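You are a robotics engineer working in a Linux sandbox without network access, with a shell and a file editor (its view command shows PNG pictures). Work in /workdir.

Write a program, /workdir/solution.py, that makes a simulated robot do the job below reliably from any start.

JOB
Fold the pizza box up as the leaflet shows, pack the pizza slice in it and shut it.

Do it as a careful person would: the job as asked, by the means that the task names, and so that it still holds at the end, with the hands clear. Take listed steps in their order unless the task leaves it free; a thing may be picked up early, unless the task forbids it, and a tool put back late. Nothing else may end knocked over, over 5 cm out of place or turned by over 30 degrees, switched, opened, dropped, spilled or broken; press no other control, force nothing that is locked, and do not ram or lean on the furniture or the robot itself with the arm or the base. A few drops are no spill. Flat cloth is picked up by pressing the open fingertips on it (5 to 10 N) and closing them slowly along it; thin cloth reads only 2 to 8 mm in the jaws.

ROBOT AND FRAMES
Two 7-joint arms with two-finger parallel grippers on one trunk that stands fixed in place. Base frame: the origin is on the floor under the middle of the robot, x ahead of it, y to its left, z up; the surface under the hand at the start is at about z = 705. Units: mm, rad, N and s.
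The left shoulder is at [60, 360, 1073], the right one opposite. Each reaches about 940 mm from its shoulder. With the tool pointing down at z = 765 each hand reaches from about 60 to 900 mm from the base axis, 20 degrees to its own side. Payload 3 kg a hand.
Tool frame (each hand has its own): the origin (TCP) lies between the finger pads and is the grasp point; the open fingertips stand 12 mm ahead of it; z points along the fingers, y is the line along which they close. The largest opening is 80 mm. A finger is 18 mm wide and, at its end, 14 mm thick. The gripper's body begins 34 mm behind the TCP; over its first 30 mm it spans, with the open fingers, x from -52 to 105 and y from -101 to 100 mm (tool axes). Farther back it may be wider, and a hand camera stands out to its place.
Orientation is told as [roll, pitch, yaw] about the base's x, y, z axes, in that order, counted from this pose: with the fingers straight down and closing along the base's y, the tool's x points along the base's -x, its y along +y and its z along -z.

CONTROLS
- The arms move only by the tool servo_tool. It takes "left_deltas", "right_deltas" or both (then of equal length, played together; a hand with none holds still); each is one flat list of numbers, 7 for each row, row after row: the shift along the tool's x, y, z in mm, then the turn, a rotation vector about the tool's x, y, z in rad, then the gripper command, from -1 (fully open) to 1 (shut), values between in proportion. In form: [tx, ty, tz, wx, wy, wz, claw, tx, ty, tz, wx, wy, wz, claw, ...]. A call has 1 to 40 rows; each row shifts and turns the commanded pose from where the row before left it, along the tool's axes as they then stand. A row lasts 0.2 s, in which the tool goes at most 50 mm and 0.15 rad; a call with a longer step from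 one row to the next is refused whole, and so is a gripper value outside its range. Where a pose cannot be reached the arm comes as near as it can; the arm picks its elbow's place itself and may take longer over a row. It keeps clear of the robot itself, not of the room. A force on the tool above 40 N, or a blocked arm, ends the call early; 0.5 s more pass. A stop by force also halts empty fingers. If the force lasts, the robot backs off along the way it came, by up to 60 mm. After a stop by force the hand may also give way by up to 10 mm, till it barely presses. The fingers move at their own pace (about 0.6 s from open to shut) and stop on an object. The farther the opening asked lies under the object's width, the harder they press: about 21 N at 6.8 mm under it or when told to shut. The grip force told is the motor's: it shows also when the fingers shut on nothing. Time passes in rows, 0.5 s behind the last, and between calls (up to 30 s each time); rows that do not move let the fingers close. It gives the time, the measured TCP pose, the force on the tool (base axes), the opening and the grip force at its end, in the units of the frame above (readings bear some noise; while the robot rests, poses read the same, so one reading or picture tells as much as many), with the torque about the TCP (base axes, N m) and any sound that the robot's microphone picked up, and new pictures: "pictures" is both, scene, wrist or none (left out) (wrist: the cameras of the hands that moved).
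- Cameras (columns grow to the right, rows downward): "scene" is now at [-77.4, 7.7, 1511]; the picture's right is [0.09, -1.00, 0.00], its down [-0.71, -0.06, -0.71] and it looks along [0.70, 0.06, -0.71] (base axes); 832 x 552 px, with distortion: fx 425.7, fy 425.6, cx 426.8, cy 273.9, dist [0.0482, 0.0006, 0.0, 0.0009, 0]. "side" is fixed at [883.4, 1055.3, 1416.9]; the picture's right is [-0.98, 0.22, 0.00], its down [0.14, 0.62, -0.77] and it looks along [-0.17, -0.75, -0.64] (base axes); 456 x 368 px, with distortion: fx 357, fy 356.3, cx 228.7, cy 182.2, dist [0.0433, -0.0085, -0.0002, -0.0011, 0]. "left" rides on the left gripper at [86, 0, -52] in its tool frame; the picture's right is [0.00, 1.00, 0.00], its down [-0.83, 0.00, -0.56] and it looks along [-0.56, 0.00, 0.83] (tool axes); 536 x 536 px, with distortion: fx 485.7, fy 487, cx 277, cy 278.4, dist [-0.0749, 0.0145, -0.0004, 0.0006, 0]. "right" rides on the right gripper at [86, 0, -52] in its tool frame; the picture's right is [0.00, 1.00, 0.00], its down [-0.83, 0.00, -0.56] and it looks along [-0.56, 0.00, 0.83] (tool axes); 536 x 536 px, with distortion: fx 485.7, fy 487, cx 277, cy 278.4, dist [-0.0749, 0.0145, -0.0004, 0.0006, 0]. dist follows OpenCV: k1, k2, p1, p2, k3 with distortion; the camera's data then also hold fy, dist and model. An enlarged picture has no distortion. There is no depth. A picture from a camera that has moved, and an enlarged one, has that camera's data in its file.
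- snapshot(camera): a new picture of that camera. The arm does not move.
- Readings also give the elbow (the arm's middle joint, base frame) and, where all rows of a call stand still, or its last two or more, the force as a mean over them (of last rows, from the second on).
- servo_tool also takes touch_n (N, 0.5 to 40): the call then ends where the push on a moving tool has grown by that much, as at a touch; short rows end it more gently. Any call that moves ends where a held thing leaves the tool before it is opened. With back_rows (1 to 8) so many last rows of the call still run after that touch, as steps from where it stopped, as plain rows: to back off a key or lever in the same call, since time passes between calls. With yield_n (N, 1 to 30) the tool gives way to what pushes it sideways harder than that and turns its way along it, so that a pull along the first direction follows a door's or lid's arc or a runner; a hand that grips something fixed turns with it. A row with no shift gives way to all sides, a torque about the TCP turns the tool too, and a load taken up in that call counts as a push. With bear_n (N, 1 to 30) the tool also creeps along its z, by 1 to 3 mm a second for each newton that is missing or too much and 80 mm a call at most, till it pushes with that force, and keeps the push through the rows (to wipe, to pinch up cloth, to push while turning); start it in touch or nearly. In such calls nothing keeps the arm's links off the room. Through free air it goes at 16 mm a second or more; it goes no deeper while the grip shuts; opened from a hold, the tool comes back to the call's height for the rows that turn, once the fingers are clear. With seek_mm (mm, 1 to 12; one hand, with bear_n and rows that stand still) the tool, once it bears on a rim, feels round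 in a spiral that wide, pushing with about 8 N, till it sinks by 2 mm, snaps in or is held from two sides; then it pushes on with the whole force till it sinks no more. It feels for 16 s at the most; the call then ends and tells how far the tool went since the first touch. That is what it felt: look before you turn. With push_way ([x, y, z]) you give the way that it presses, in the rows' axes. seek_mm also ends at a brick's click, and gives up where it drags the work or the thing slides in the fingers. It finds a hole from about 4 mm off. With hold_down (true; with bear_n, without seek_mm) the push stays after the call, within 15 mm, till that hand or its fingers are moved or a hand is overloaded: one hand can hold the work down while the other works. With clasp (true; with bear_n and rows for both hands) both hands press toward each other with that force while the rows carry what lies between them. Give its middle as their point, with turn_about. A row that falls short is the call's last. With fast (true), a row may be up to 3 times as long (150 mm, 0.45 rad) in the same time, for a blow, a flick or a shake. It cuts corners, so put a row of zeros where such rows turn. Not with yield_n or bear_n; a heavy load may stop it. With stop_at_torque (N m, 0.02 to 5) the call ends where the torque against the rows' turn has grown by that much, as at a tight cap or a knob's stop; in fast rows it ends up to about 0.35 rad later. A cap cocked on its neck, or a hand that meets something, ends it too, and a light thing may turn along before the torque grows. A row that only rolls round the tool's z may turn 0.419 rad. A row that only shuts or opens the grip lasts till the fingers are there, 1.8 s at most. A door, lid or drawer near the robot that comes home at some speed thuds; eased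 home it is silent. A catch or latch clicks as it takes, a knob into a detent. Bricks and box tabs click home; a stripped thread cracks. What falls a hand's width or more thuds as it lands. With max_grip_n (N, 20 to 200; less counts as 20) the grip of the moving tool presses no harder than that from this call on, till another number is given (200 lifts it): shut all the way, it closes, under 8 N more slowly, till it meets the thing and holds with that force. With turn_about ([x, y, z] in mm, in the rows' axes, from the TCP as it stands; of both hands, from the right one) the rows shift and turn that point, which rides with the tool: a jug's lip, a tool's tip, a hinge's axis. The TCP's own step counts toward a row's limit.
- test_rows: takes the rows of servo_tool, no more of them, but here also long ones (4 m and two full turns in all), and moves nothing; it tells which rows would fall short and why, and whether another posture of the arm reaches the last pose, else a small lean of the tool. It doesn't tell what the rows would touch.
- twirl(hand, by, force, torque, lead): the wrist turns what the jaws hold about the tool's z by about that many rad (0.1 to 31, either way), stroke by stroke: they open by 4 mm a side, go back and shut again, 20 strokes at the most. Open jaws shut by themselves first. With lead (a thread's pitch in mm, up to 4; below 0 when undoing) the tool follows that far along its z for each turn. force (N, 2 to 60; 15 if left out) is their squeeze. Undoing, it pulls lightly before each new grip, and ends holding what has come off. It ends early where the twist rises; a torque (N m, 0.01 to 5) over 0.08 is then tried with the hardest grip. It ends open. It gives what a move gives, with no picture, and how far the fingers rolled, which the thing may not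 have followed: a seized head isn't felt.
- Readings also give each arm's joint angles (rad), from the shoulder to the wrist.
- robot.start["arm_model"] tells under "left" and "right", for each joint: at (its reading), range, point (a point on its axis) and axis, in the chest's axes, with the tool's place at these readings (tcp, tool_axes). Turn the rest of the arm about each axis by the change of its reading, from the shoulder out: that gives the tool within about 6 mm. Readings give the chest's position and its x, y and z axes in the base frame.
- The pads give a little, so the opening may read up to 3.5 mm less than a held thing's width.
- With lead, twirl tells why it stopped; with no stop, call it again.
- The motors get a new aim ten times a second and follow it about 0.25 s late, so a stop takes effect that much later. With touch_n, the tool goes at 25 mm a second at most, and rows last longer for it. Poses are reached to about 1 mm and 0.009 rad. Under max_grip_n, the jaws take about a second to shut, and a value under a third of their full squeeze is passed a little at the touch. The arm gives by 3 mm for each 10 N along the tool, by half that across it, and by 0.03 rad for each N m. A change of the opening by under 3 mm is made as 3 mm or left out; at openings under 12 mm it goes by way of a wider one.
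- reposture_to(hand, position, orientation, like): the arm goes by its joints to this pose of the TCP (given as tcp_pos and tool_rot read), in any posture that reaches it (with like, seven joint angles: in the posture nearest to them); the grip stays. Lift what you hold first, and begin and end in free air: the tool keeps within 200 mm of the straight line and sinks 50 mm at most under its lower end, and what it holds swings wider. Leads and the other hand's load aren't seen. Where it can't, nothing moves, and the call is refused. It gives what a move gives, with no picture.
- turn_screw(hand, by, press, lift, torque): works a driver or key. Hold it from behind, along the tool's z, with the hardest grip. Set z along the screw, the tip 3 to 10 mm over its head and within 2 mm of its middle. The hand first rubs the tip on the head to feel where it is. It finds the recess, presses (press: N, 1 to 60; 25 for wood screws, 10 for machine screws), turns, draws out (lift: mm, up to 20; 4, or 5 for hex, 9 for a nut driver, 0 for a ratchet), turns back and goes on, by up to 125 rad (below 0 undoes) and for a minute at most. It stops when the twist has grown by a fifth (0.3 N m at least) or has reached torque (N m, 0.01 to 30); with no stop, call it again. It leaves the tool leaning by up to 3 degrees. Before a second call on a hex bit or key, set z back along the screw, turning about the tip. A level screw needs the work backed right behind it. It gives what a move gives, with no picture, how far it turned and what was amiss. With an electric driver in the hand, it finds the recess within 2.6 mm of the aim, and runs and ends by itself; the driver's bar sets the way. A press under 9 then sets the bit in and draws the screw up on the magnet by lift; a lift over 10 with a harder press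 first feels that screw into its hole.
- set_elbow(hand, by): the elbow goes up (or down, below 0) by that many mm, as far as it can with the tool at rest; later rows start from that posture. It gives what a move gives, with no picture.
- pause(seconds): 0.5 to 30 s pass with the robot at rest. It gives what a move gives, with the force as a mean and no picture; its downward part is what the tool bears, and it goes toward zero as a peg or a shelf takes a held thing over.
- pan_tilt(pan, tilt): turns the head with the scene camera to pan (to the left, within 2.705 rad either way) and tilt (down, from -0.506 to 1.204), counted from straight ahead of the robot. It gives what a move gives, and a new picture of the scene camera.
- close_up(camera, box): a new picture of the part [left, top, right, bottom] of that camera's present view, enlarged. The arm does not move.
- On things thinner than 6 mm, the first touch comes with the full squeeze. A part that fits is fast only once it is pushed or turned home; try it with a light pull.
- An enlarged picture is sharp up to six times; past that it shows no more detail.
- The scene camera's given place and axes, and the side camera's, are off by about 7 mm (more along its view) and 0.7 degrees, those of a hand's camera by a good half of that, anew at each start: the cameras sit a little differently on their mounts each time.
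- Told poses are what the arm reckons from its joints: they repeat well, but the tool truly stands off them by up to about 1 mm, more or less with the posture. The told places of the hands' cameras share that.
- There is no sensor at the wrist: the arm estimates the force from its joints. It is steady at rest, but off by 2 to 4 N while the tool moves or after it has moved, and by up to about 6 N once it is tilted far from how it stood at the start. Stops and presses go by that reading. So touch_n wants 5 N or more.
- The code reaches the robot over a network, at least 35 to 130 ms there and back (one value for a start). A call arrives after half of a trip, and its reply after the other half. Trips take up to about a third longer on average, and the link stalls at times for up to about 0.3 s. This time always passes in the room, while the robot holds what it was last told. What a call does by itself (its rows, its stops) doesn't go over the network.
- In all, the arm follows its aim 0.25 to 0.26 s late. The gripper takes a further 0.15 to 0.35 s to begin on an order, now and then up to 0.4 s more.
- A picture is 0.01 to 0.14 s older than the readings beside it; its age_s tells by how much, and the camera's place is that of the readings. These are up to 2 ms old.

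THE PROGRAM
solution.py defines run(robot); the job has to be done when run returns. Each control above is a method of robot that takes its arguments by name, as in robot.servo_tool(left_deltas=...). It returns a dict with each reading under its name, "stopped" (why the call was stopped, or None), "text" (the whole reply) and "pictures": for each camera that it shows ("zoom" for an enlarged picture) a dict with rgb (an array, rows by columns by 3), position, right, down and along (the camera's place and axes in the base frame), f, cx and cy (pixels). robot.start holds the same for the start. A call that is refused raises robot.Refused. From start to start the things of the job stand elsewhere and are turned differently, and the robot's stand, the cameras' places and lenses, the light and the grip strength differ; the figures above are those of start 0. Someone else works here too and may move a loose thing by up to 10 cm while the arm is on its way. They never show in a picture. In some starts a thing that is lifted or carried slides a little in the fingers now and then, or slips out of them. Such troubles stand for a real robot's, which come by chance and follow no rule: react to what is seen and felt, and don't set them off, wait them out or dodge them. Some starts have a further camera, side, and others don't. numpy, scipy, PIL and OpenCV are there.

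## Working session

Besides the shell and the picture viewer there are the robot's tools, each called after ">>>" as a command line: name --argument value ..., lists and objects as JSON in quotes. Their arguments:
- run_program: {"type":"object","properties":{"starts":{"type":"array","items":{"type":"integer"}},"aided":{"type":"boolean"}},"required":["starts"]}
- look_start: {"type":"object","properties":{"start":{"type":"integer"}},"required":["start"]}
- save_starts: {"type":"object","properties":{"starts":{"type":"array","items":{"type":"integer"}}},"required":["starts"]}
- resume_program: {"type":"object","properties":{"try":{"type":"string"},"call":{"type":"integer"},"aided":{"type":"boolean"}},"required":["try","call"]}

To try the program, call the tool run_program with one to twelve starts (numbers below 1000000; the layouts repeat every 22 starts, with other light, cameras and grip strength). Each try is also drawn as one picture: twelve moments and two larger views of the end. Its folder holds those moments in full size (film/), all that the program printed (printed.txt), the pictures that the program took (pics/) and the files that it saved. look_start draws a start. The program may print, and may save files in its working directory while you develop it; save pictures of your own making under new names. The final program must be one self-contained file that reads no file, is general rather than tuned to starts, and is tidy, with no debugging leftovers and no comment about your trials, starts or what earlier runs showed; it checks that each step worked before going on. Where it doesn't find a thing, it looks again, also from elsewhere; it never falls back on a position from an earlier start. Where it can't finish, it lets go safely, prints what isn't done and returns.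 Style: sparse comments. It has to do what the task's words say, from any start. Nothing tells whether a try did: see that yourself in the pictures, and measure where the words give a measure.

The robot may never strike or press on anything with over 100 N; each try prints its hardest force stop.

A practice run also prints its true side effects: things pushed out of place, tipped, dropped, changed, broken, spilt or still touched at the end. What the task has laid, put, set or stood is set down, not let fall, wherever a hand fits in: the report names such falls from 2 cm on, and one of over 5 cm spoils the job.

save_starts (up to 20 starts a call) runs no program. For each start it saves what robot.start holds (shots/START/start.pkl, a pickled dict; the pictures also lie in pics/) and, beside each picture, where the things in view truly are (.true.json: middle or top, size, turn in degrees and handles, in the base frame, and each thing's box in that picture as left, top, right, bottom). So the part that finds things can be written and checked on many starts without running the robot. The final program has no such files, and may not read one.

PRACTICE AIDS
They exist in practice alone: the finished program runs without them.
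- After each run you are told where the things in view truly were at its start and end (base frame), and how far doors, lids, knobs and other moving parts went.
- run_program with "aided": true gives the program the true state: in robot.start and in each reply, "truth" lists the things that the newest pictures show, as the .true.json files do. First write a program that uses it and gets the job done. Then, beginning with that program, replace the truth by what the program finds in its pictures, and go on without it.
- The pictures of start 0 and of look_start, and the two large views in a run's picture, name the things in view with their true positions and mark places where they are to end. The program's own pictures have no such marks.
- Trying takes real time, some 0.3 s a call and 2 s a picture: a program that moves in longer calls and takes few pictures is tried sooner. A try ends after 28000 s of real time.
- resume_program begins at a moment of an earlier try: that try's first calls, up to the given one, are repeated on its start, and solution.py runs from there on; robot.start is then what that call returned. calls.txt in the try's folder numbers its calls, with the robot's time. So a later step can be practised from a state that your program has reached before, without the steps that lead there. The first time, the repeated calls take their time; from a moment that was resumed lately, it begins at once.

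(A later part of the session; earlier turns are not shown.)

View /workdir/dev/ov0.png

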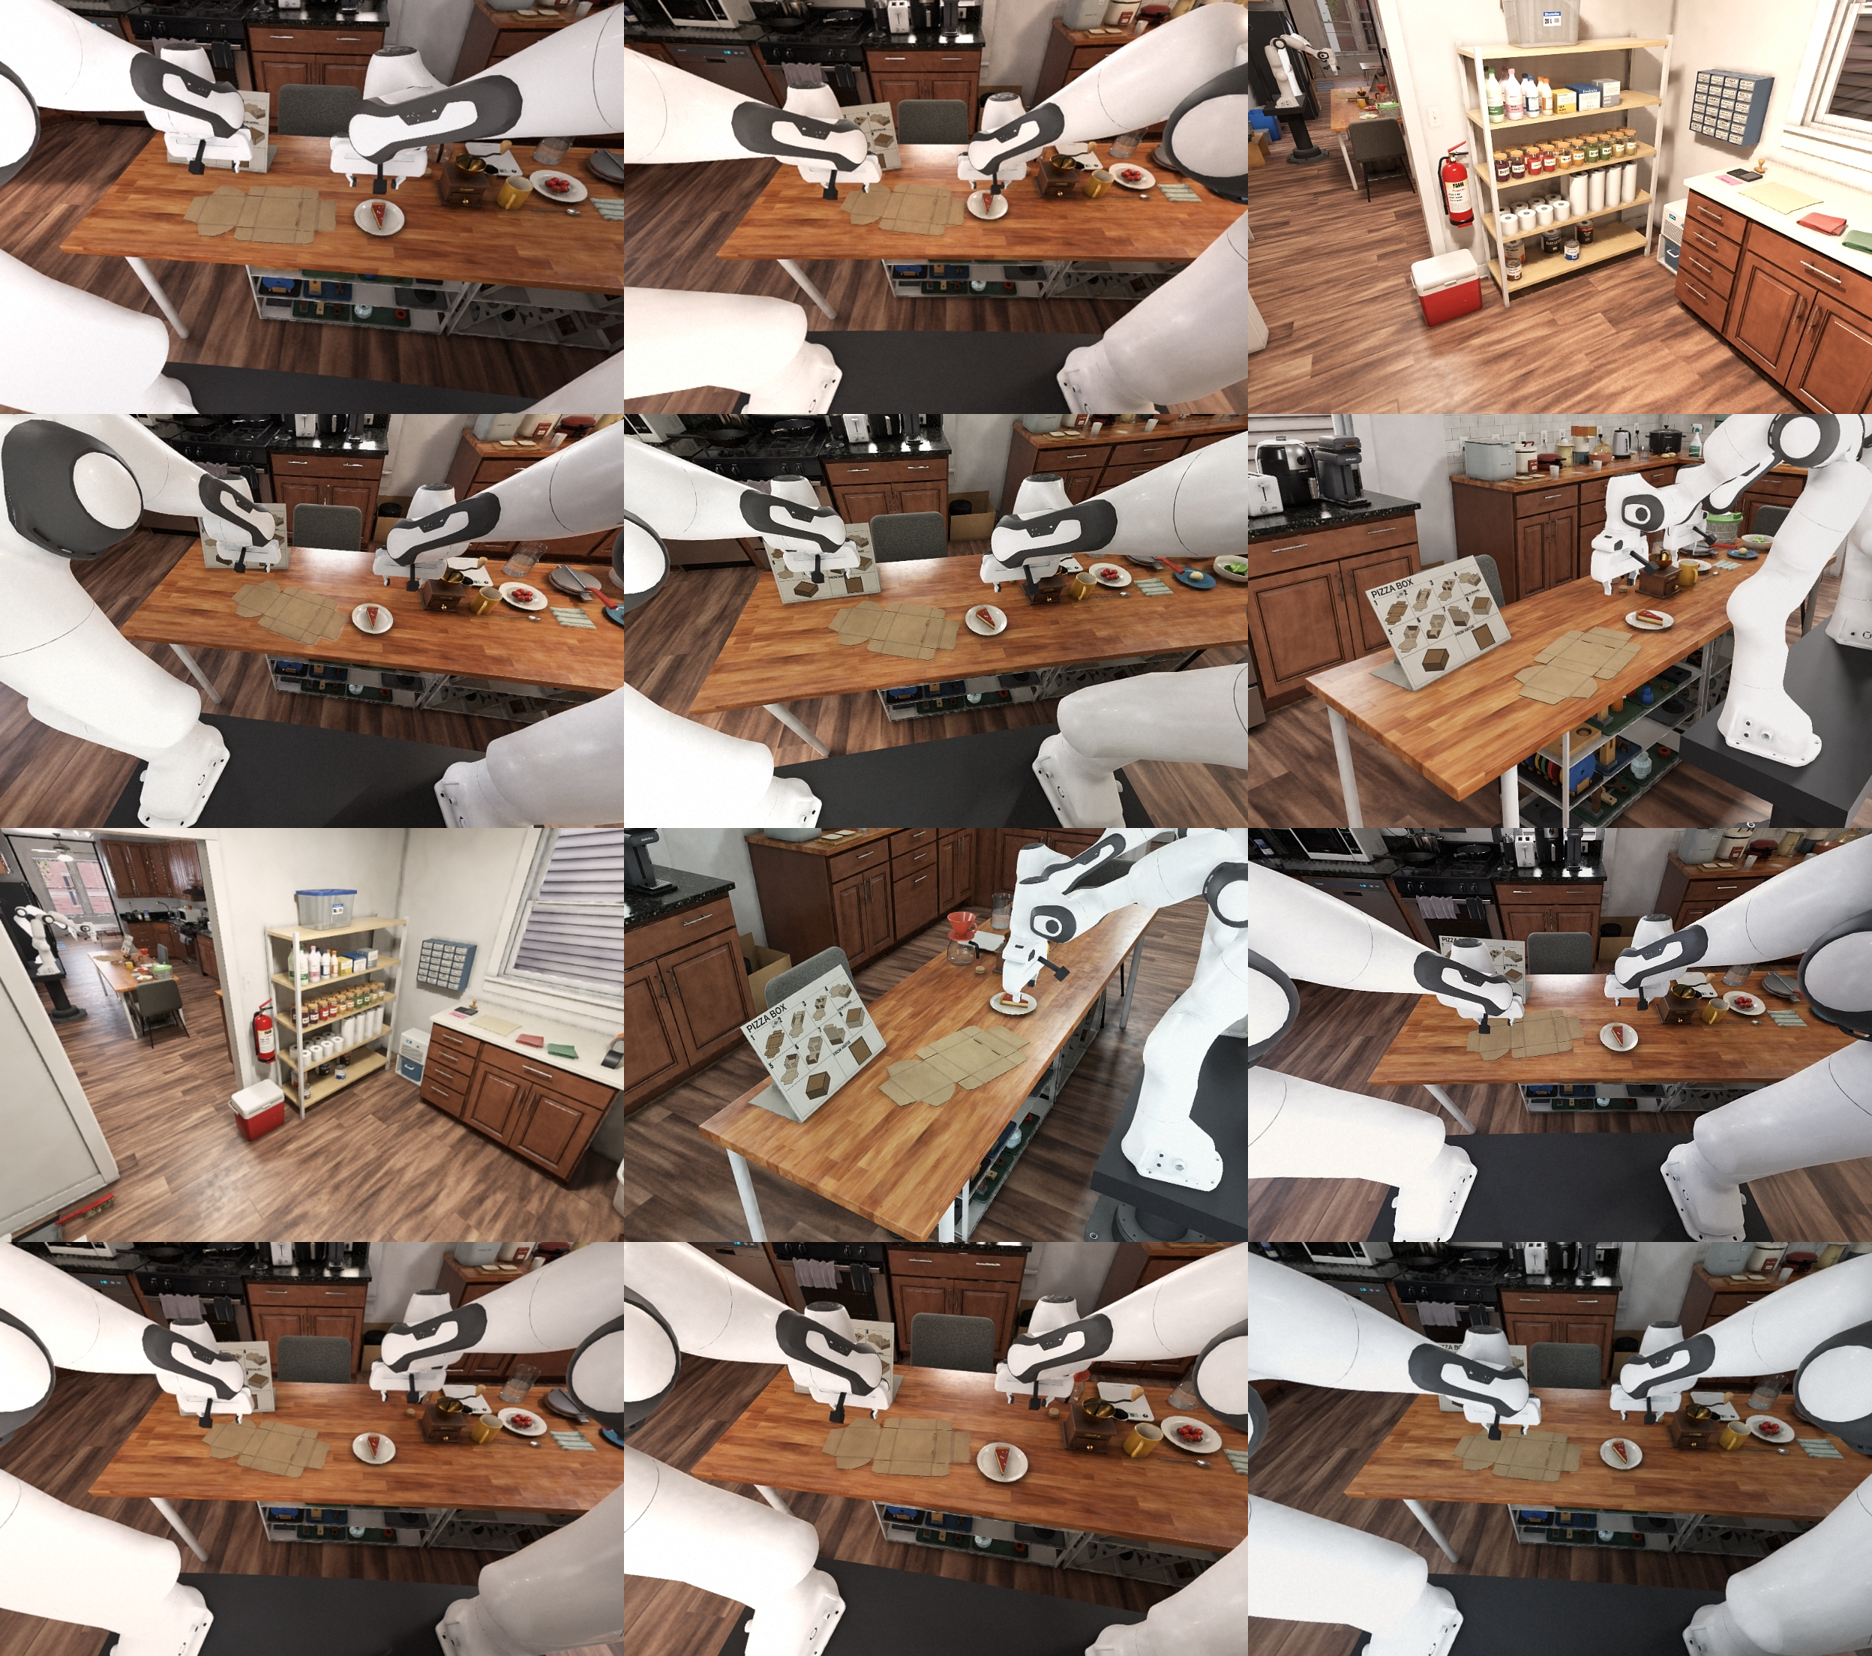

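View /workdir/dev/ov1.png

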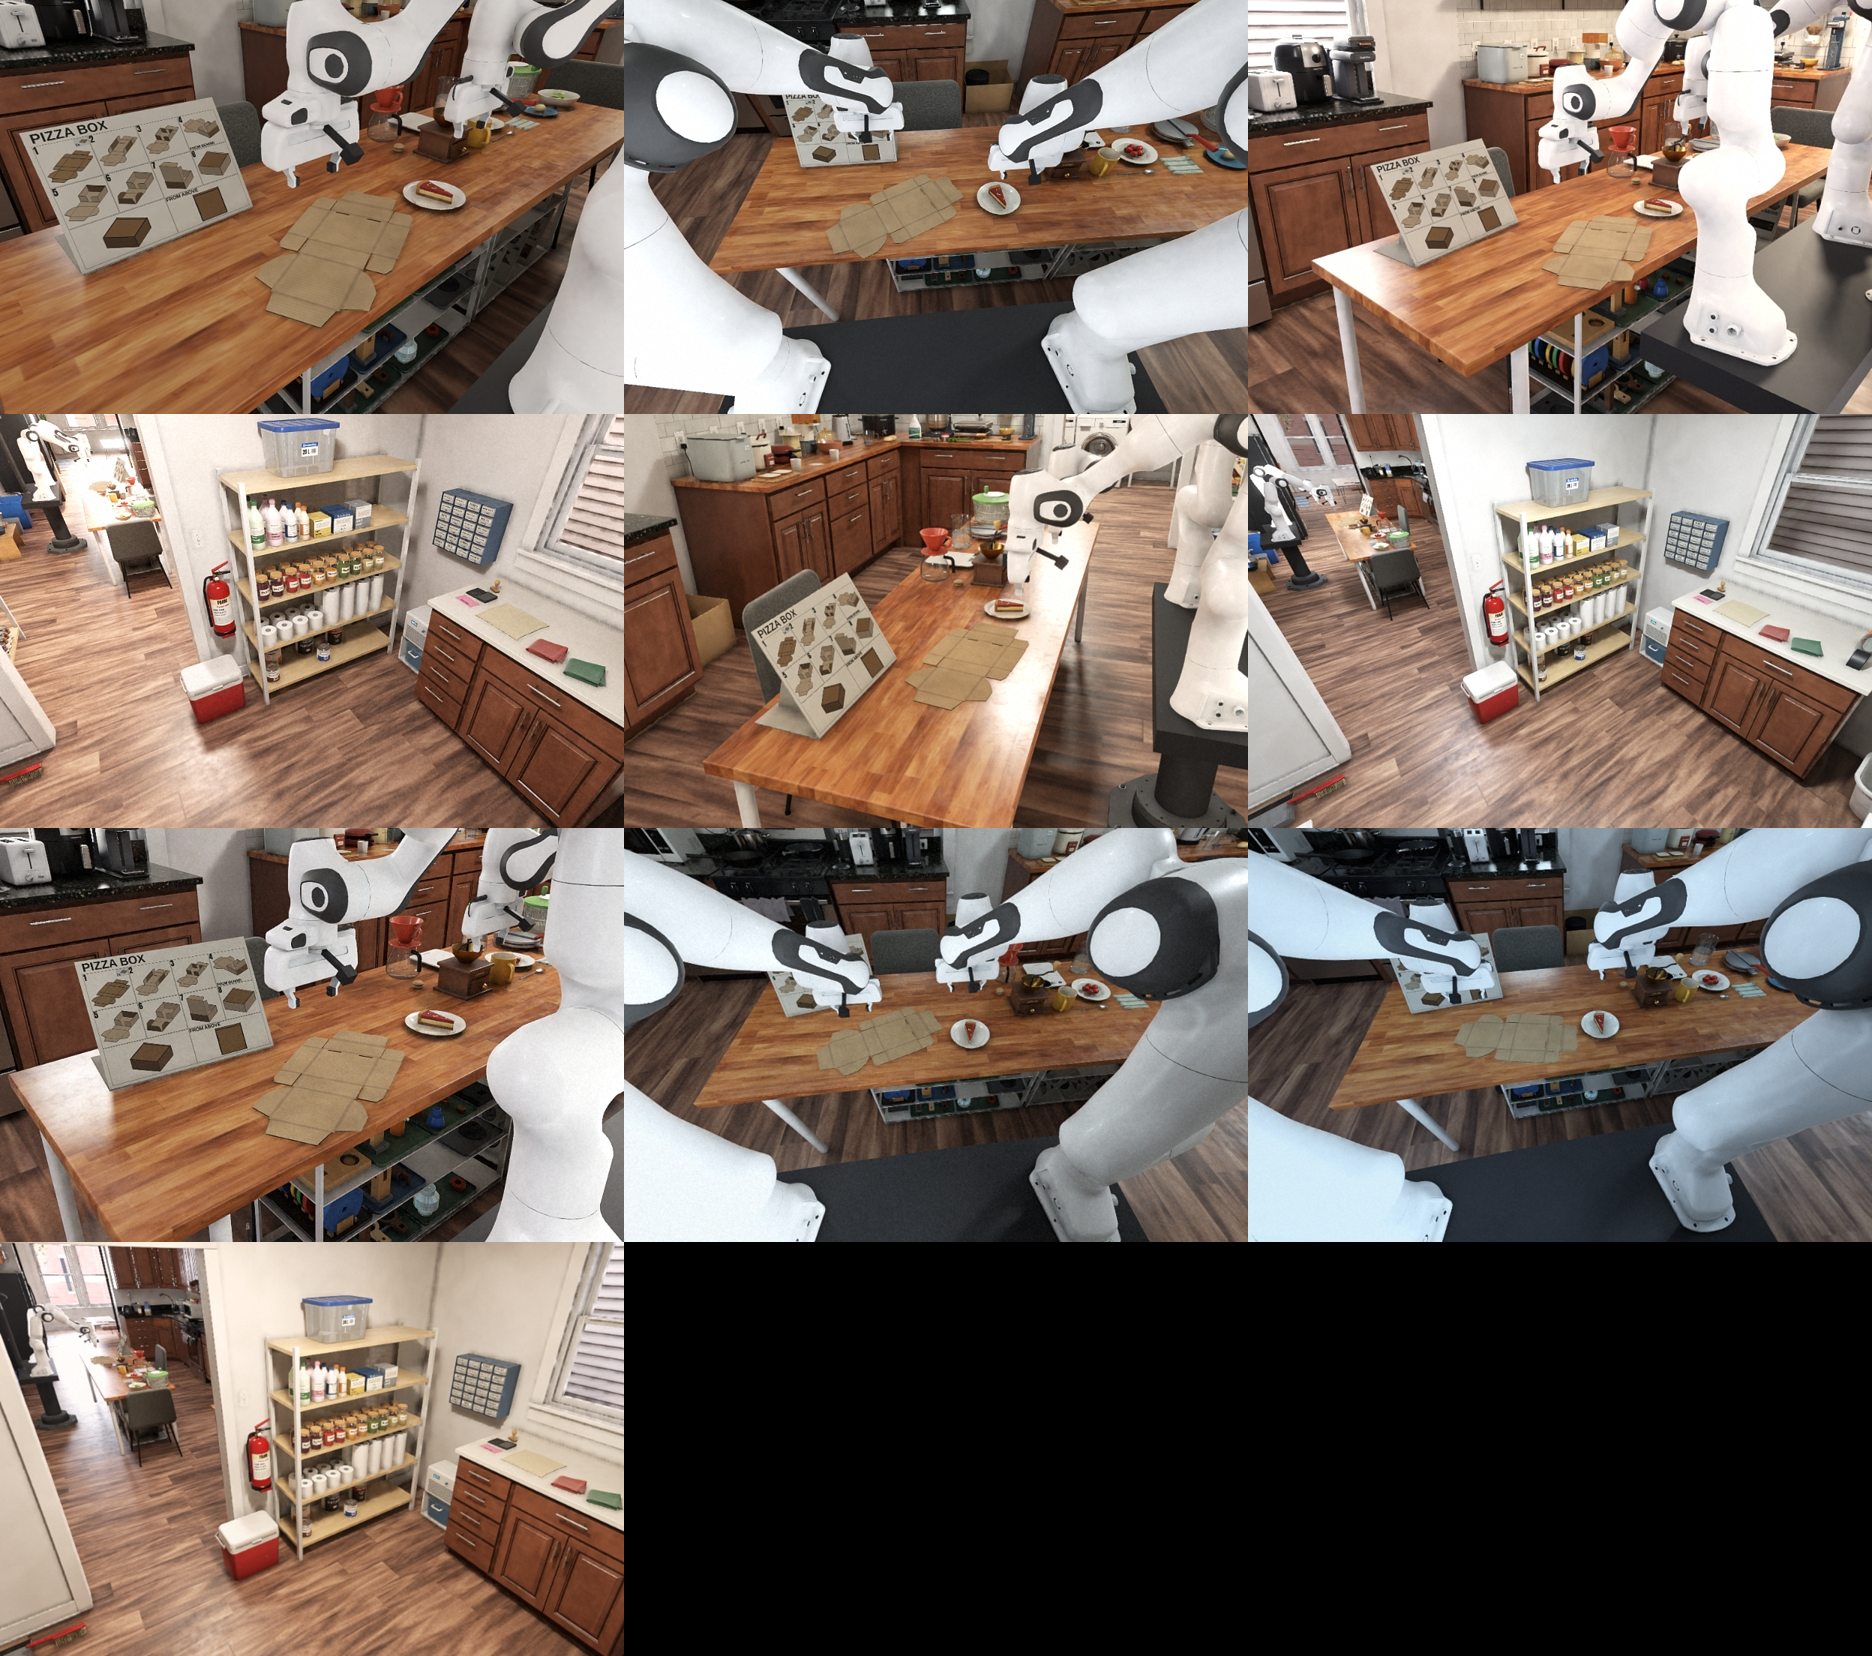

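```bash
cd /workdir; cat > solution.py <<'E'
import numpy as np
from PIL import Image
from scipy.spatial.transform import Rotation as Rot
R0=np.diag([-1.,1,-1])
def rpy(r): return Rot.from_euler('xyz',r).as_matrix()@R0
def run(robot):
    s=robot.start
    st={'r':s}
    def go(h,p,R,pics='none'):
        r=st['r']
        p0=np.array(r[h+'_tcp_pos']);Ra=rpy(r[h+'_tool_rot'])
        w=Rot.from_matrix(Ra.T@R).as_rotvec()
        n=int(max(1,np.ceil(np.linalg.norm(p-p0)/40),np.ceil(np.linalg.norm(w)/0.12)))
        rows=[];Rc=Ra
        for i in range(n):
            rows+=list(Rc.T@(p-p0)/n)+list(w/n)+[-1]
            Rc=Rc@Rot.from_rotvec(w/n).as_matrix()
        st['r']=robot.servo_tool(**{h+'_deltas':[float(x) for x in rows]},pictures=pics)
        print(st['r']['text'])
        return st['r']
    go('left',np.array([700,430,960.]),rpy([0,-0.45,0]),'both')
    r=st['r']
    for i,b in enumerate([[0,0,536,536],[0,0,268,268],[268,0,536,268],[0,268,268,536],[268,268,536,536]]):
        z=robot.close_up(camera='left',box=b)
        print(z['text'],{k:(v if k!='rgb' else v.shape) for k,v in z['pictures']['zoom'].items()})
    go('left',np.array([740,280,1000.]),rpy([0,0.55,0]),'both')
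    z=robot.close_up(camera='left',box=[0,0,536,536])
    go('left',np.array([740,130,850.]),rpy([0,0.55,0]),'both')
    z=robot.close_up(camera='left',box=[0,0,536,536])
    go('left',np.array([740,420,850.]),rpy([0,0.55,0]),'both')
    z=robot.close_up(camera='left',box=[0,0,536,536])
E
```

```text
(no output)
```

>>> run_program --starts '[0]' --aided true

```text
start 0: the program ran to its end; ended at 8 s after 12 calls; force stops 0; side effects: none; picture: runs/003_start0/film.png
truly, at the start (base frame, mm): pizza box middle [685.0, 222.0, 706.0], turned 1.0 degrees; pizza slice middle [682.0, -125.0, 726.0], turned -88.0 degrees; pizza box inside top [685.0, 224.0, 708.0], turned 1.0 degrees; pizza box left back ear middle [578.0, 321.0, 706.0], turned to 0.0 degrees (shut 90.0, open 0.0); pizza box left lid wing middle [588.0, 426.0, 706.0], turned to 0.0 degrees (shut 90.0, open 0.0); pizza box left side middle [579.0, 221.0, 706.0], turned to -0.0 degrees (shut 90.0, open 0.0); pizza box back wall middle [684.0, 326.0, 706.0], turned to -0.0 degrees (shut 90.0, open 0.0); pizza box lid middle [682.0, 424.0, 706.0], turned to 0.0 degrees (shut 90.0, open 0.0); pizza box left front ear middle [581.0, 120.0, 706.0], turned to -0.0 degrees (shut 90.0, open 0.0); pizza box lid flap middle [681.0, 518.0, 706.0], turned to 0.0 degrees (shut 90.0, open 0.0); pizza plate middle [687.0, -125.0, 714.0], turned -88.0 degrees; pizza box right back ear middle [790.0, 324.0, 706.0], turned to 0.0 degrees (shut 90.0, open 0.0); pizza box front wall middle [687.0, 118.0, 706.0], turned to -0.0 degrees (shut 90.0, open 0.0); pizza box right lid wing middle [776.0, 429.0, 706.0], turned to 0.0 degrees (shut 90.0, open 0.0); pizza box inner wall middle [688.0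, 53.0, 706.0], turned to -0.0 degrees (shut 90.0, open 0.0); pizza box right side middle [791.0, 224.0, 706.0], turned to -0.0 degrees (shut 90.0, open 0.0)
truly, at the end (base frame, mm): pizza box middle [685.0, 222.0, 706.0], turned 1.0 degrees; pizza slice middle [682.0, -125.0, 726.0], turned -88.0 degrees; pizza box inside top [685.0, 224.0, 708.0], turned 1.0 degrees; pizza box right lid wing middle [776.0, 429.0, 706.0], turned to 0.0 degrees (shut 90.0, open 0.0); pizza box lid middle [682.0, 424.0, 706.0], turned to 0.0 degrees (shut 90.0, open 0.0); pizza box right back ear middle [790.0, 324.0, 706.0], turned to 0.0 degrees (shut 90.0, open 0.0); pizza box back wall middle [684.0, 326.0, 706.0], turned to -0.0 degrees (shut 90.0, open 0.0); pizza box lid flap middle [681.0, 518.0, 706.0], turned to 0.0 degrees (shut 90.0, open 0.0); pizza box left lid wing middle [588.0, 426.0, 706.0], turned to 0.0 degrees (shut 90.0, open 0.0); pizza box left back ear middle [578.0, 321.0, 706.0], turned to 0.0 degrees (shut 90.0, open 0.0); pizza box right side middle [791.0, 224.0, 706.0], turned to -0.0 degrees (shut 90.0, open 0.0); pizza box leaflet middle [1013.0, 514.0, 838.0], turned -94.0 degrees; pizza box left side middle [579.0, 221.0, 706.0], turned to -0.0 degrees (shut 90.0, open 0.0); pizza box right front ear middle [793.0, 123.0, 706.0], turned to -0.0 degrees (shut 90.0, open 0.0); pizza box front wall middle [687.0, 118.0, 706.0], turned to -0.0 degrees (shut 90.0, open 0.0); pizza box wall top middle [687.0, 85.0, 706.0], turned to -0.0 degrees (shut 90.0, open 0.0)
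truly, parts that move: pizza box left back ear turns from 90 (shut) to 0 (open) degrees: 0 at the start, 0 to 0 on the way, 0 at the end; pizza box left lid wing turns from 90 (shut) to 0 (open) degrees: 0 at the start, 0 to 0 on the way, 0 at the end; pizza box left side turns from 90 (shut) to 0 (open) degrees: -0 at the start, -0 to -0 on the way, -0 at the end; pizza box back wall turns from 90 (shut) to 0 (open) degrees: -0 at the start, -0 to -0 on the way, -0 at the end; pizza box lid turns from 90 (shut) to 0 (open) degrees: 0 at the start, 0 to 0 on the way, 0 at the end; pizza box left front ear turns from 90 (shut) to 0 (open) degrees: -0 at the start, -0 to -0 on the way, -0 at the end; pizza box lid flap turns from 90 (shut) to 0 (open) degrees: 0 at the start, 0 to 0 on the way, 0 at the end; pizza box right back ear turns from 90 (shut) to 0 (open) degrees: 0 at the start, 0 to 0 on the way, 0 at the end
 angles: [0.084, 1.173, 0.033, 0.347, 0.026, 2.119, 0.112]
left_elbow: [382.1, 329.9, 1120.1]
left hand out of reach, approached as far as the arm can: row 9 (row 9: the arm is stretched; short by 7.0 mm and 0.035 rad)
right_tcp_pos: [481.0, -62.8, 1039.3]
right_tool_rot: [0.0, 0.002, 0.0]
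right_contact_force: [-0.1, -0.3, -0.4]
right_wrist_torque: [0.01, -0.07, 0.02]
right_finger_gap: 80.0
right_gripper_force: 0.1
right_joint angles: [0.529, -0.061, 0.084, 2.227, 0.007, 0.976, 0.609]
right_elbow: [111.1, -322.1, 1392.9]
left joints allow a turn about the tool's z of: [3.84, -1.92]
chest position: [0.2, 0.3, 1073.0]
chest axes: [[1.0, 0.0, -0.0003], [0.0, 1.0, -0.0002], [0.0003, 0.0002, 1.0]]
head pan, tilt: [0.089, 0.789]
t: 6.0
left_tcp_pos: [735.4, 226.5, 939.3]
left_tool_rot: [0.005, 0.523, 0.004]
left_contact_force: [0.3, 0.3, -0.7]
left_wrist_torque: [-0.01, 0.03, 0.16]
left_finger_gap: 80.0
left_gripper_force: 0.1
left_joint angles: [0.154, 1.187, 0.049, 0.476, 0.045, 1.995, 0.192]
left_elbow: [379.0, 307.0, 1114.9]
left hand out of reach, approached as far as the arm can: row 3 (row 3: the arm is stretched; short by 24.0 mm and 0.0 rad)
right_tcp_pos: [480.7, -62.8, 1039.4]
right_tool_rot: [0.0, 0.0, 0.0]
right_contact_force: [-1.7, 0.2, -0.4]
right_wrist_torque: [-0.08, -0.12, 0.05]
right_finger_gap: 80.0
right_gripper_force: 0.0
right_joint angles: [0.529, -0.061, 0.084, 2.227, 0.007, 0.976, 0.609]
right_elbow: [111.1, -322.1, 1392.9]
left joints allow a turn about the tool's z of: [3.84, -1.92]
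chest position: [-0.1, 0.1, 1073.0]
chest axes: [[1.0, -0.0001, 0.0], [0.0001, 1.0, 0.0], [0.0, 0.0, 1.0]]
head pan, tilt: [0.089, 0.789]
t: 7.8
left_tcp_pos: [740.1, 419.2, 850.6]
left_tool_rot: [-0.004, 0.546, -0.006]
left_contact_force: [0.6, -0.3, 1.2]
left_wrist_torque: [0.06, 0.06, 0.18]
left_finger_gap: 80.0
left_gripper_force: 0.0
left_joint angles: [-0.087, 1.194, 0.031, 0.691, -0.065, 1.803, -0.068]
left_elbow: [383.1, 386.0, 1112.9]
right_tcp_pos: [480.7, -63.1, 1039.4]
right_tool_rot: [0.0, 0.0, 0.0]
right_contact_force: [0.0, -0.4, 0.7]
right_wrist_torque: [0.03, 0.09, -0.06]
right_finger_gap: 80.0
right_gripper_force: 0.1
right_joint angles: [0.529, -0.061, 0.084, 2.227, 0.007, 0.976, 0.609]
right_elbow: [111.1, -322.1, 1392.9]
left joints allow a turn about the tool's z of: [3.665, -2.269]
chest position: [-0.2, -0.2, 1073.0]
chest axes: [[1.0, 0.0001, 0.0001], [-0.0001, 1.0, 0.0003], [-0.0001, -0.0003, 1.0]]
head pan, tilt: [0.089, 0.789]
```

```bash
cd /workdir; ls -R runs | head -80; cat runs/003_start0/calls.txt; head -c 3000 runs/003_start0/printed.txt
```

```text
runs:
003_start0

runs/003_start0:
calls.txt
film
film.png
pics
printed.txt
solution.py

runs/003_start0/film:
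00_0s.png
01_0s.png
02_2s.png
03_2s.png
04_5s.png
05_5s.png
06_6s.png
07_6s.png
08_8s.png
09_8s.png
10_8s.png
11_8s.png

runs/003_start0/pics:
000_left.json
000_left.png
000_right.json
000_right.png
000_scene.json
000_scene.png
000_side.json
000_side.png
001_left.json
001_left.png
001_scene.json
001_scene.png
002_zoom.json
002_zoom.png
003_zoom.json
003_zoom.png
004_zoom.json
004_zoom.png
005_zoom.json
005_zoom.png
006_zoom.json
006_zoom.png
007_left.json
007_left.png
007_scene.json
007_scene.png
008_zoom.json
008_zoom.png
009_left.json
009_left.png
009_scene.json
009_scene.png
010_zoom.json
010_zoom.png
011_left.json
011_left.png
011_scene.json
011_scene.png
012_zoom.json
012_zoom.png
1 1.6 s servo_tool
2 1.7 s close_up
3 1.7 s close_up
4 1.8 s close_up
5 1.9 s close_up
6 1.9 s close_up
7 4.5 s servo_tool
8 4.6 s close_up
9 6.0 s servo_tool
10 6.0 s close_up
11 7.8 s servo_tool
12 7.9 s close_up
t: 1.6
left_tcp_pos: [700.2, 429.6, 960.4]
left_tool_rot: [-0.002, -0.449, 0.004]
left_contact_force: [0.7, -0.1, -0.5]
left_wrist_torque: [-0.02, 0.0, 0.01]
left_finger_gap: 80.0
left_gripper_force: 0.1
left_joint angles: [-0.141, 0.284, 0.04, 2.166, 0.145, 0.246, -0.234]
left_elbow: [227.0, 380.1, 1353.0]
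right_tcp_pos: [480.4, -63.0, 1039.6]
right_tool_rot: [0.0, 0.0, 0.002]
right_contact_force: [-0.7, -1.2, 0.0]
right_wrist_torque: [0.13, -0.14, -0.02]
right_finger_gap: 80.0
right_gripper_force: 0.0
right_joint angles: [0.529, -0.061, 0.084, 2.227, 0.005, 0.976, 0.609]
right_elbow: [109.9, -322.0, 1392.9]
left joints allow a turn about the tool's z of: [4.189, -2.967]
chest position: [-0.3, -0.1, 1073.0]
chest axes: [[1.0, 0.0, 0.0002], [0.0, 1.0, 0.0002], [-0.0002, -0.0002, 1.0]]
head pan, tilt: [0.089, 0.789]
0.96 times; it has an f, cx and cy of its own {'position': array([600.1, 429.5, 969.5]), 'right': array([-0.0027,  1.    , -0.0037]), 'down': array([0.503 , 0.0046, 0.8643]), 'along': array([ 8.643e-01,  5.000e-04, -5.030e-01]), 'f': 464.1, 'cx': 277.7, 'cy': 278.4, 'age_s': 0.015, 'rgb': (536, 536, 3)}
1.90 times; it has an f, cx and cy of its own {'position': array([600. , 429.7, 969.4]), 'right': array([-0.003 ,  1.    , -0.0034]), 'down': array([0.5026, 0.0045, 0.8645]), 'along': array([ 0.8645,  0.0009, -0.5027]), 'f': 924.0, 'cx': 553.0, 'cy': 554.6, 'age_s': 0.018, 'rgb': (536, 536, 3)}
1.92 times; it has an f, cx and cy of its own {'position': array([599.9, 429.5, 969.8]), 'right': array([-0.0029,  1.    , -0.0031]), 'down': array([0.5018, 0.0042, 0.865 ]), 'along': array([ 0.865 ,  0.001 , -0.5018]), 'f': 931.2, 'cx': 17.8, 'cy': 555.7, 'age_s': 0.021, 'rgb': (536, 536, 3)}
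1.91 times; it has an f, cx and cy of its own {'position': array([599.9, 429.3, 969.9]), 'right': array([-0.0028,  1.    , -0.0029]), 'down': array([0.5014, 0.004 , 0.8652]), 'along': array([ 0.8652,  0.001 , -0.5014]), 'f': 926.3, 'cx': 553.0, 'cy': 21.5, 'age_s': 0.025, 'rgb': (536, 536, 3)}
1.92 times; it has an f, cx and cy of its own {'position': array([600. , 429.3, 969.8]), 'right': array([-0.0027,  1.    , -0.0029]), 'down': array([0.5014, 0.0039, 0.8652]), 'along': array([ 0.8652,  0.0009, -0.5014]), 'f': 933.5, 'cx': 17.7, 'cy': 20.6, 'age_s': 0.018, 'rgb': (536, 536, 3)}
t: 4.5
left_tcp_pos: [737.3, 286.4, 997.8]
left_tool_rot: [-0.003, 0.501, -0.002]
left_contact_force: [0.8, -1.0, -0.8]
left_wrist_torque: [0.11, 0.14, 0.09]
left_finger_gap: 80.0
left_gripper_force: 0.0
left_joint angles: [0.084, 1.173, 0.033, 0.347, 0.026, 2.119, 0.112]
left_elbow: [382.1, 329.9, 1120.1]
left hand out of reach, approached as far as the arm can: row 9 (row 9: the arm is stretched; short by 7.0 mm and 0.035 rad)
right_tcp_pos: [481.0, -62.8, 1039.3]
right_tool_rot: [0.0, 0.002, 0.0]
right_contact_force: [-0.1, -0.3, -0.4]
right_wrist_torque: [0.01, -0.07, 0.02]
right_finger_gap: 80.0
right_gripper_force: 0.1
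right_joint angles: [0.529, -0.061, 0.084, 2.227, 0.007
```

View /workdir/runs/003_start0/film.png

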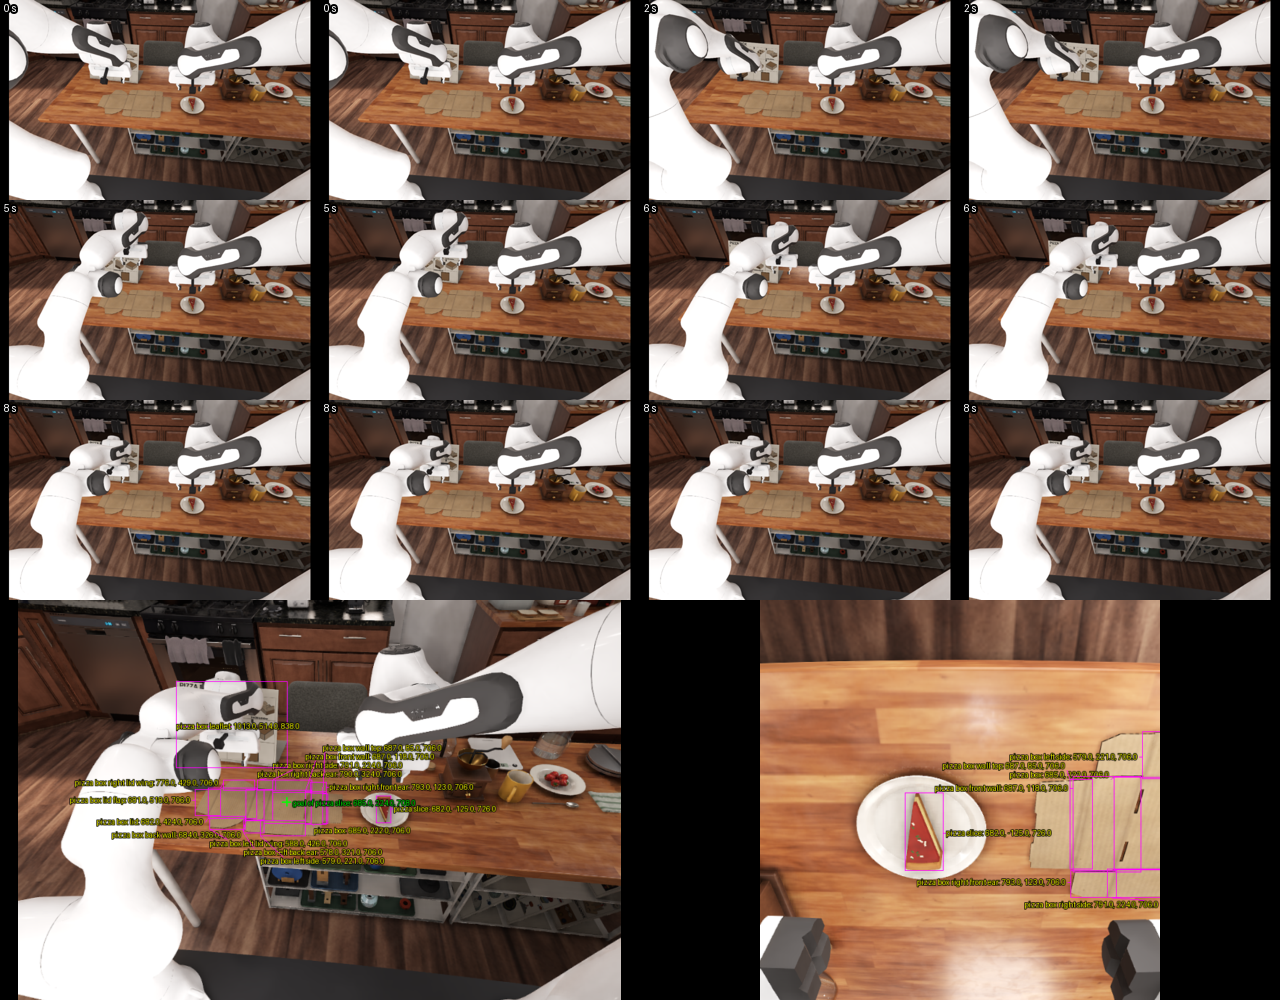

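```bash
cd /workdir; python3 - <<'E'
from PIL import Image
d='runs/003_start0/pics/'
W=Image.new('RGB',(1072,1072))
for i,n in enumerate([3,4,5,6]):
    W.paste(Image.open(d+f'{n:03d}_zoom.png'),((i%2)*536,(i//2)*536))
W.rotate(180).save('dev/leaf.png')
W=Image.new('RGB',(1608,536))
for i,n in enumerate([8,10,12]):
    W.paste(Image.open(d+f'{n:03d}_zoom.png'),(i*536,0))
W.save('dev/blank.png')
E
```

```text
(no output)
```

View /workdir/dev/leaf.png

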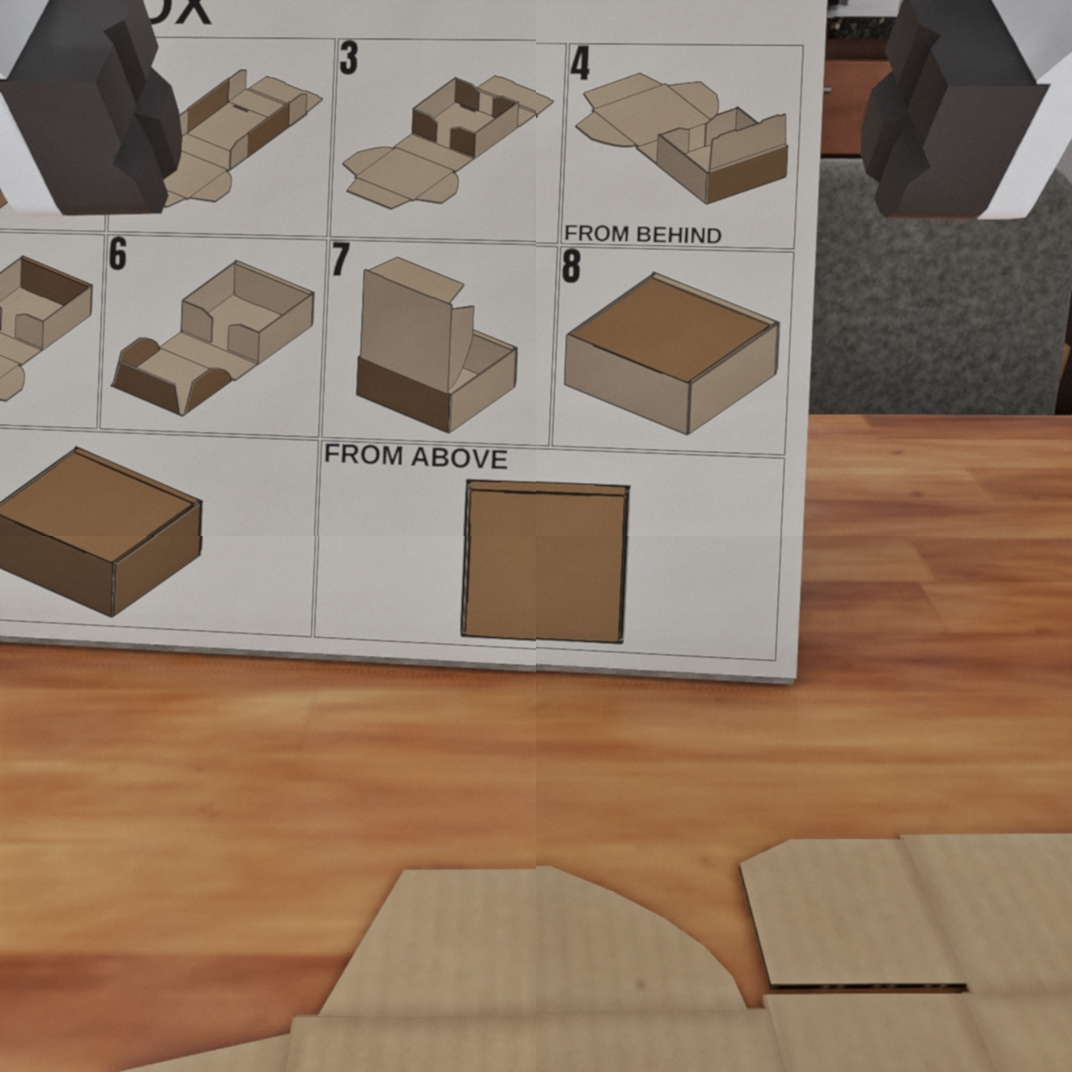

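View /workdir/dev/blank.png

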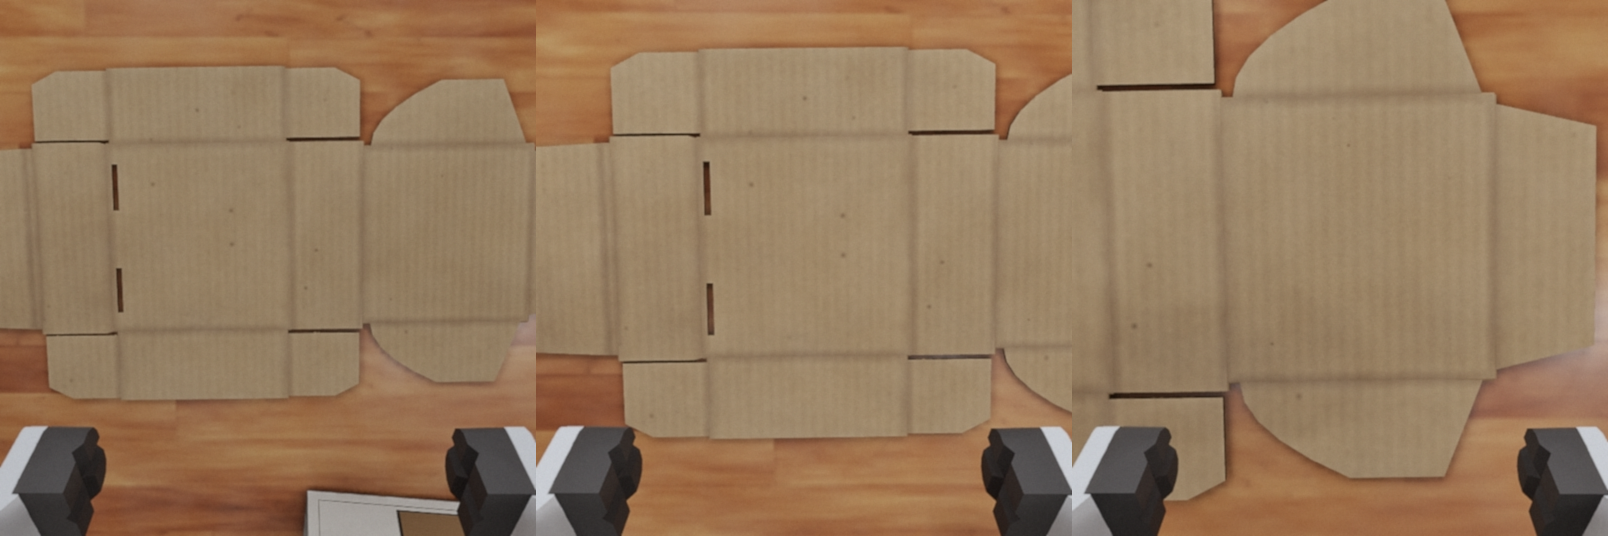

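```bash
cd /workdir; python3 - <<'E'
s=open('solution.py').read()
i=s.index("    go('left',np.array([700,430,960.])")
s=s[:i]+'''    go('left',np.array([720,530,1000.]),rpy([0,-0.55,0]),'both')
    r=st['r']
    z=robot.close_up(camera='left',box=[0,0,536,536])
    for y in (180,300):
      for x in (20,140,260,380):
        z=robot.close_up(camera='left',box=[x,y,x+140,y+140])
    go('left',np.array([640,60,900.]),rpy([0,0.55,0]),'both')
    z=robot.close_up(camera='left',box=[0,0,536,536])
    go('right',np.array([640,-140,860.]),rpy([0,0.55,0]),'both')
    z=robot.close_up(camera='right',box=[0,0,536,536])
'''
open('solution.py','w').write(s)
E
```

```text
(no output)
```

>>> run_program --starts '[0]'

```text
start 0: the program ran to its end; ended at 8 s after 14 calls; force stops 1, the hardest at 40 N; side effects: none; picture: runs/004_start0/film.png
truly, at the start (base frame, mm): pizza box middle [685.0, 222.0, 706.0], turned 1.0 degrees; pizza slice middle [682.0, -125.0, 726.0], turned -88.0 degrees; pizza box inside top [685.0, 224.0, 708.0], turned 1.0 degrees; pizza box left back ear middle [578.0, 321.0, 706.0], turned to 0.0 degrees (shut 90.0, open 0.0); pizza box left lid wing middle [588.0, 426.0, 706.0], turned to 0.0 degrees (shut 90.0, open 0.0); pizza box left side middle [579.0, 221.0, 706.0], turned to -0.0 degrees (shut 90.0, open 0.0); pizza box back wall middle [684.0, 326.0, 706.0], turned to -0.0 degrees (shut 90.0, open 0.0); pizza box lid middle [682.0, 424.0, 706.0], turned to 0.0 degrees (shut 90.0, open 0.0); pizza box left front ear middle [581.0, 120.0, 706.0], turned to -0.0 degrees (shut 90.0, open 0.0); pizza box lid flap middle [681.0, 518.0, 706.0], turned to 0.0 degrees (shut 90.0, open 0.0); pizza plate middle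 [687.0, -125.0, 714.0], turned -88.0 degrees; pizza box right back ear middle [790.0, 324.0, 706.0], turned to 0.0 degrees (shut 90.0, open 0.0); pizza box front wall middle [687.0, 118.0, 706.0], turned to -0.0 degrees (shut 90.0, open 0.0); pizza box right lid wing middle [776.0, 429.0, 706.0], turned to 0.0 degrees (shut 90.0, open 0.0); pizza box inner wall middle [688.0, 53.0, 706.0], turned to -0.0 degrees (shut 90.0, open 0.0); pizza box right side middle [791.0, 224.0, 706.0], turned to -0.0 degrees (shut 90.0, open 0.0)
truly, at the end (base frame, mm): pizza box middle [685.0, 222.0, 706.0], turned 1.0 degrees; pizza slice middle [682.0, -125.0, 726.0], turned -88.0 degrees; pizza box inside top [685.0, 224.0, 708.0], turned 1.0 degrees; pizza box inner wall middle [688.0, 53.0, 706.0], turned to -0.0 degrees (shut 90.0, open 0.0); pizza box wall top middle [687.0, 85.0, 706.0], turned to -0.0 degrees (shut 90.0, open 0.0); pizza plate middle [687.0, -125.0, 714.0], turned -88.0 degrees; pizza box front wall middle [687.0, 118.0, 706.0], turned to -0.0 degrees (shut 90.0, open 0.0); pizza box left front ear middle [581.0, 120.0, 706.0], turned to -0.0 degrees (shut 90.0, open 0.0); pizza box right front ear middle [793.0, 123.0, 706.0], turned to -0.0 degrees (shut 90.0, open 0.0); pizza box left side middle [579.0, 221.0, 706.0], turned to -0.0 degrees (shut 90.0, open 0.0); pizza box right side middle [791.0, 224.0, 706.0], turned to -0.0 degrees (shut 90.0, open 0.0); pizza box left back ear middle [578.0, 321.0, 706.0], turned to 0.0 degrees (shut 90.0, open 0.0); pizza box back wall middle [684.0, 326.0, 706.0], turned to -0.0 degrees (shut 90.0, open 0.0); pizza box right back ear middle [790.0, 324.0, 706.0], turned to 0.0 degrees (shut 90.0, open 0.0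); coffee mill drawer middle [818.0, -420.0, 737.0], slid to 0.0 (shut 0.0, open 75.0); coffee mill middle [840.0, -420.0, 788.0], turned -90.0 degrees
truly, parts that move: pizza box left back ear turns from 90 (shut) to 0 (open) degrees: 0 at the start, 0 to 0 on the way, 0 at the end; pizza box left lid wing turns from 90 (shut) to 0 (open) degrees: 0 at the start, 0 to 0 on the way, 0 at the end; pizza box left side turns from 90 (shut) to 0 (open) degrees: -0 at the start, -0 to -0 on the way, -0 at the end; pizza box back wall turns from 90 (shut) to 0 (open) degrees: -0 at the start, -0 to -0 on the way, -0 at the end; pizza box lid turns from 90 (shut) to 0 (open) degrees: 0 at the start, 0 to 0 on the way, 0 at the end; pizza box left front ear turns from 90 (shut) to 0 (open) degrees: -0 at the start, -0 to -0 on the way, -0 at the end; pizza box lid flap turns from 90 (shut) to 0 (open) degrees: 0 at the start, 0 to 0 on the way, 0 at the end; pizza box right back ear turns from 90 (shut) to 0 (open) degrees: 0 at the start, 0 to 0 on the way, 0 at the end
e: 0.1
left_joint angles: [-0.271, 0.304, 0.035, 2.046, 0.419, 0.278, -0.611]
left_elbow: [228.0, 404.1, 1350.0]
right_tcp_pos: [480.9, -62.7, 1039.4]
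right_tool_rot: [0.0, 0.0, 0.0]
right_contact_force: [-0.6, -0.3, -0.3]
right_wrist_torque: [0.06, -0.15, -0.03]
right_finger_gap: 80.0
right_gripper_force: 0.0
right_joint angles: [0.529, -0.061, 0.084, 2.227, 0.007, 0.976, 0.609]
right_elbow: [111.0, -322.0, 1393.2]
left joints allow a turn about the tool's z of: [4.014, -2.967]
chest position: [-0.0, 0.2, 1073.0]
chest axes: [[1.0, 0.0001, -0.0001], [-0.0001, 1.0, -0.0001], [0.0001, 0.0001, 1.0]]
head pan, tilt: [0.089, 0.789]
t: 5.9
left_tcp_pos: [638.2, 59.4, 900.1]
left_tool_rot: [0.007, 0.55, -0.002]
left_contact_force: [-0.2, 0.7, -0.2]
left_wrist_torque: [0.04, -0.09, 0.15]
left_finger_gap: 80.0
left_gripper_force: 0.2
left_joint angles: [0.347, 0.86, 0.105, 1.176, 0.136, 1.614, 0.401]
left_elbow: [333.1, 252.1, 1217.0]
right_tcp_pos: [480.5, -62.7, 1039.5]
right_tool_rot: [0.0, 0.0, 0.0]
right_contact_force: [-1.3, -0.3, 0.5]
right_wrist_torque: [-0.03, -0.12, 0.05]
right_finger_gap: 80.0
right_gripper_force: 0.1
right_joint angles: [0.529, -0.061, 0.084, 2.227, 0.007, 0.976, 0.609]
right_elbow: [109.9, -321.9, 1393.1]
left joints allow a turn about the tool's z of: [4.363, -1.745]
chest position: [-0.2, 0.3, 1073.0]
chest axes: [[1.0, -0.0001, 0.0001], [0.0001, 1.0, -0.0002], [-0.0001, 0.0002, 1.0]]
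head pan, tilt: [0.089, 0.789]
t: 8.3
left_tcp_pos: [638.9, 59.2, 900.5]
left_tool_rot: [0.005, 0.546, 0.003]
left_contact_force: [0.4, -0.7, 0.4]
left_wrist_torque: [0.05, 0.17, 0.13]
left_finger_gap: 80.0
left_gripper_force: 0.1
left_joint angles: [0.346, 0.855, 0.103, 1.183, 0.138, 1.606, 0.405]
left_elbow: [332.2, 253.1, 1218.1]
right_tcp_pos: [605.3, -123.0, 899.1]
right_tool_rot: [0.01, 0.433, 0.01]
right_contact_force: [-0.4, -1.3, 0.1]
right_wrist_torque: [0.11, 0.07, -0.24]
right_finger_gap: 80.0
right_gripper_force: 0.1
right_joint angles: [0.253, 0.578, 0.129, 1.662, 0.093, 1.311, 0.325]
right_elbow: [291.0, -289.0, 1293.1]
right joints allow a turn about the tool's z of: [1.047, -4.538]
chest position: [-0.4, 0.1, 1073.0]
chest axes: [[1.0, 0.0, 0.0003], [0.0, 1.0, 0.0], [-0.0003, 0.0, 1.0]]
head pan, tilt: [0.089, 0.789]
stops so far: 1, the hardest at 40 N
stopped in row 7 (right hand): the force on the tool passed its limit at 40 N (the readings are from after the stop) (hand on the other arm); the commanded pose is now the measured one
```

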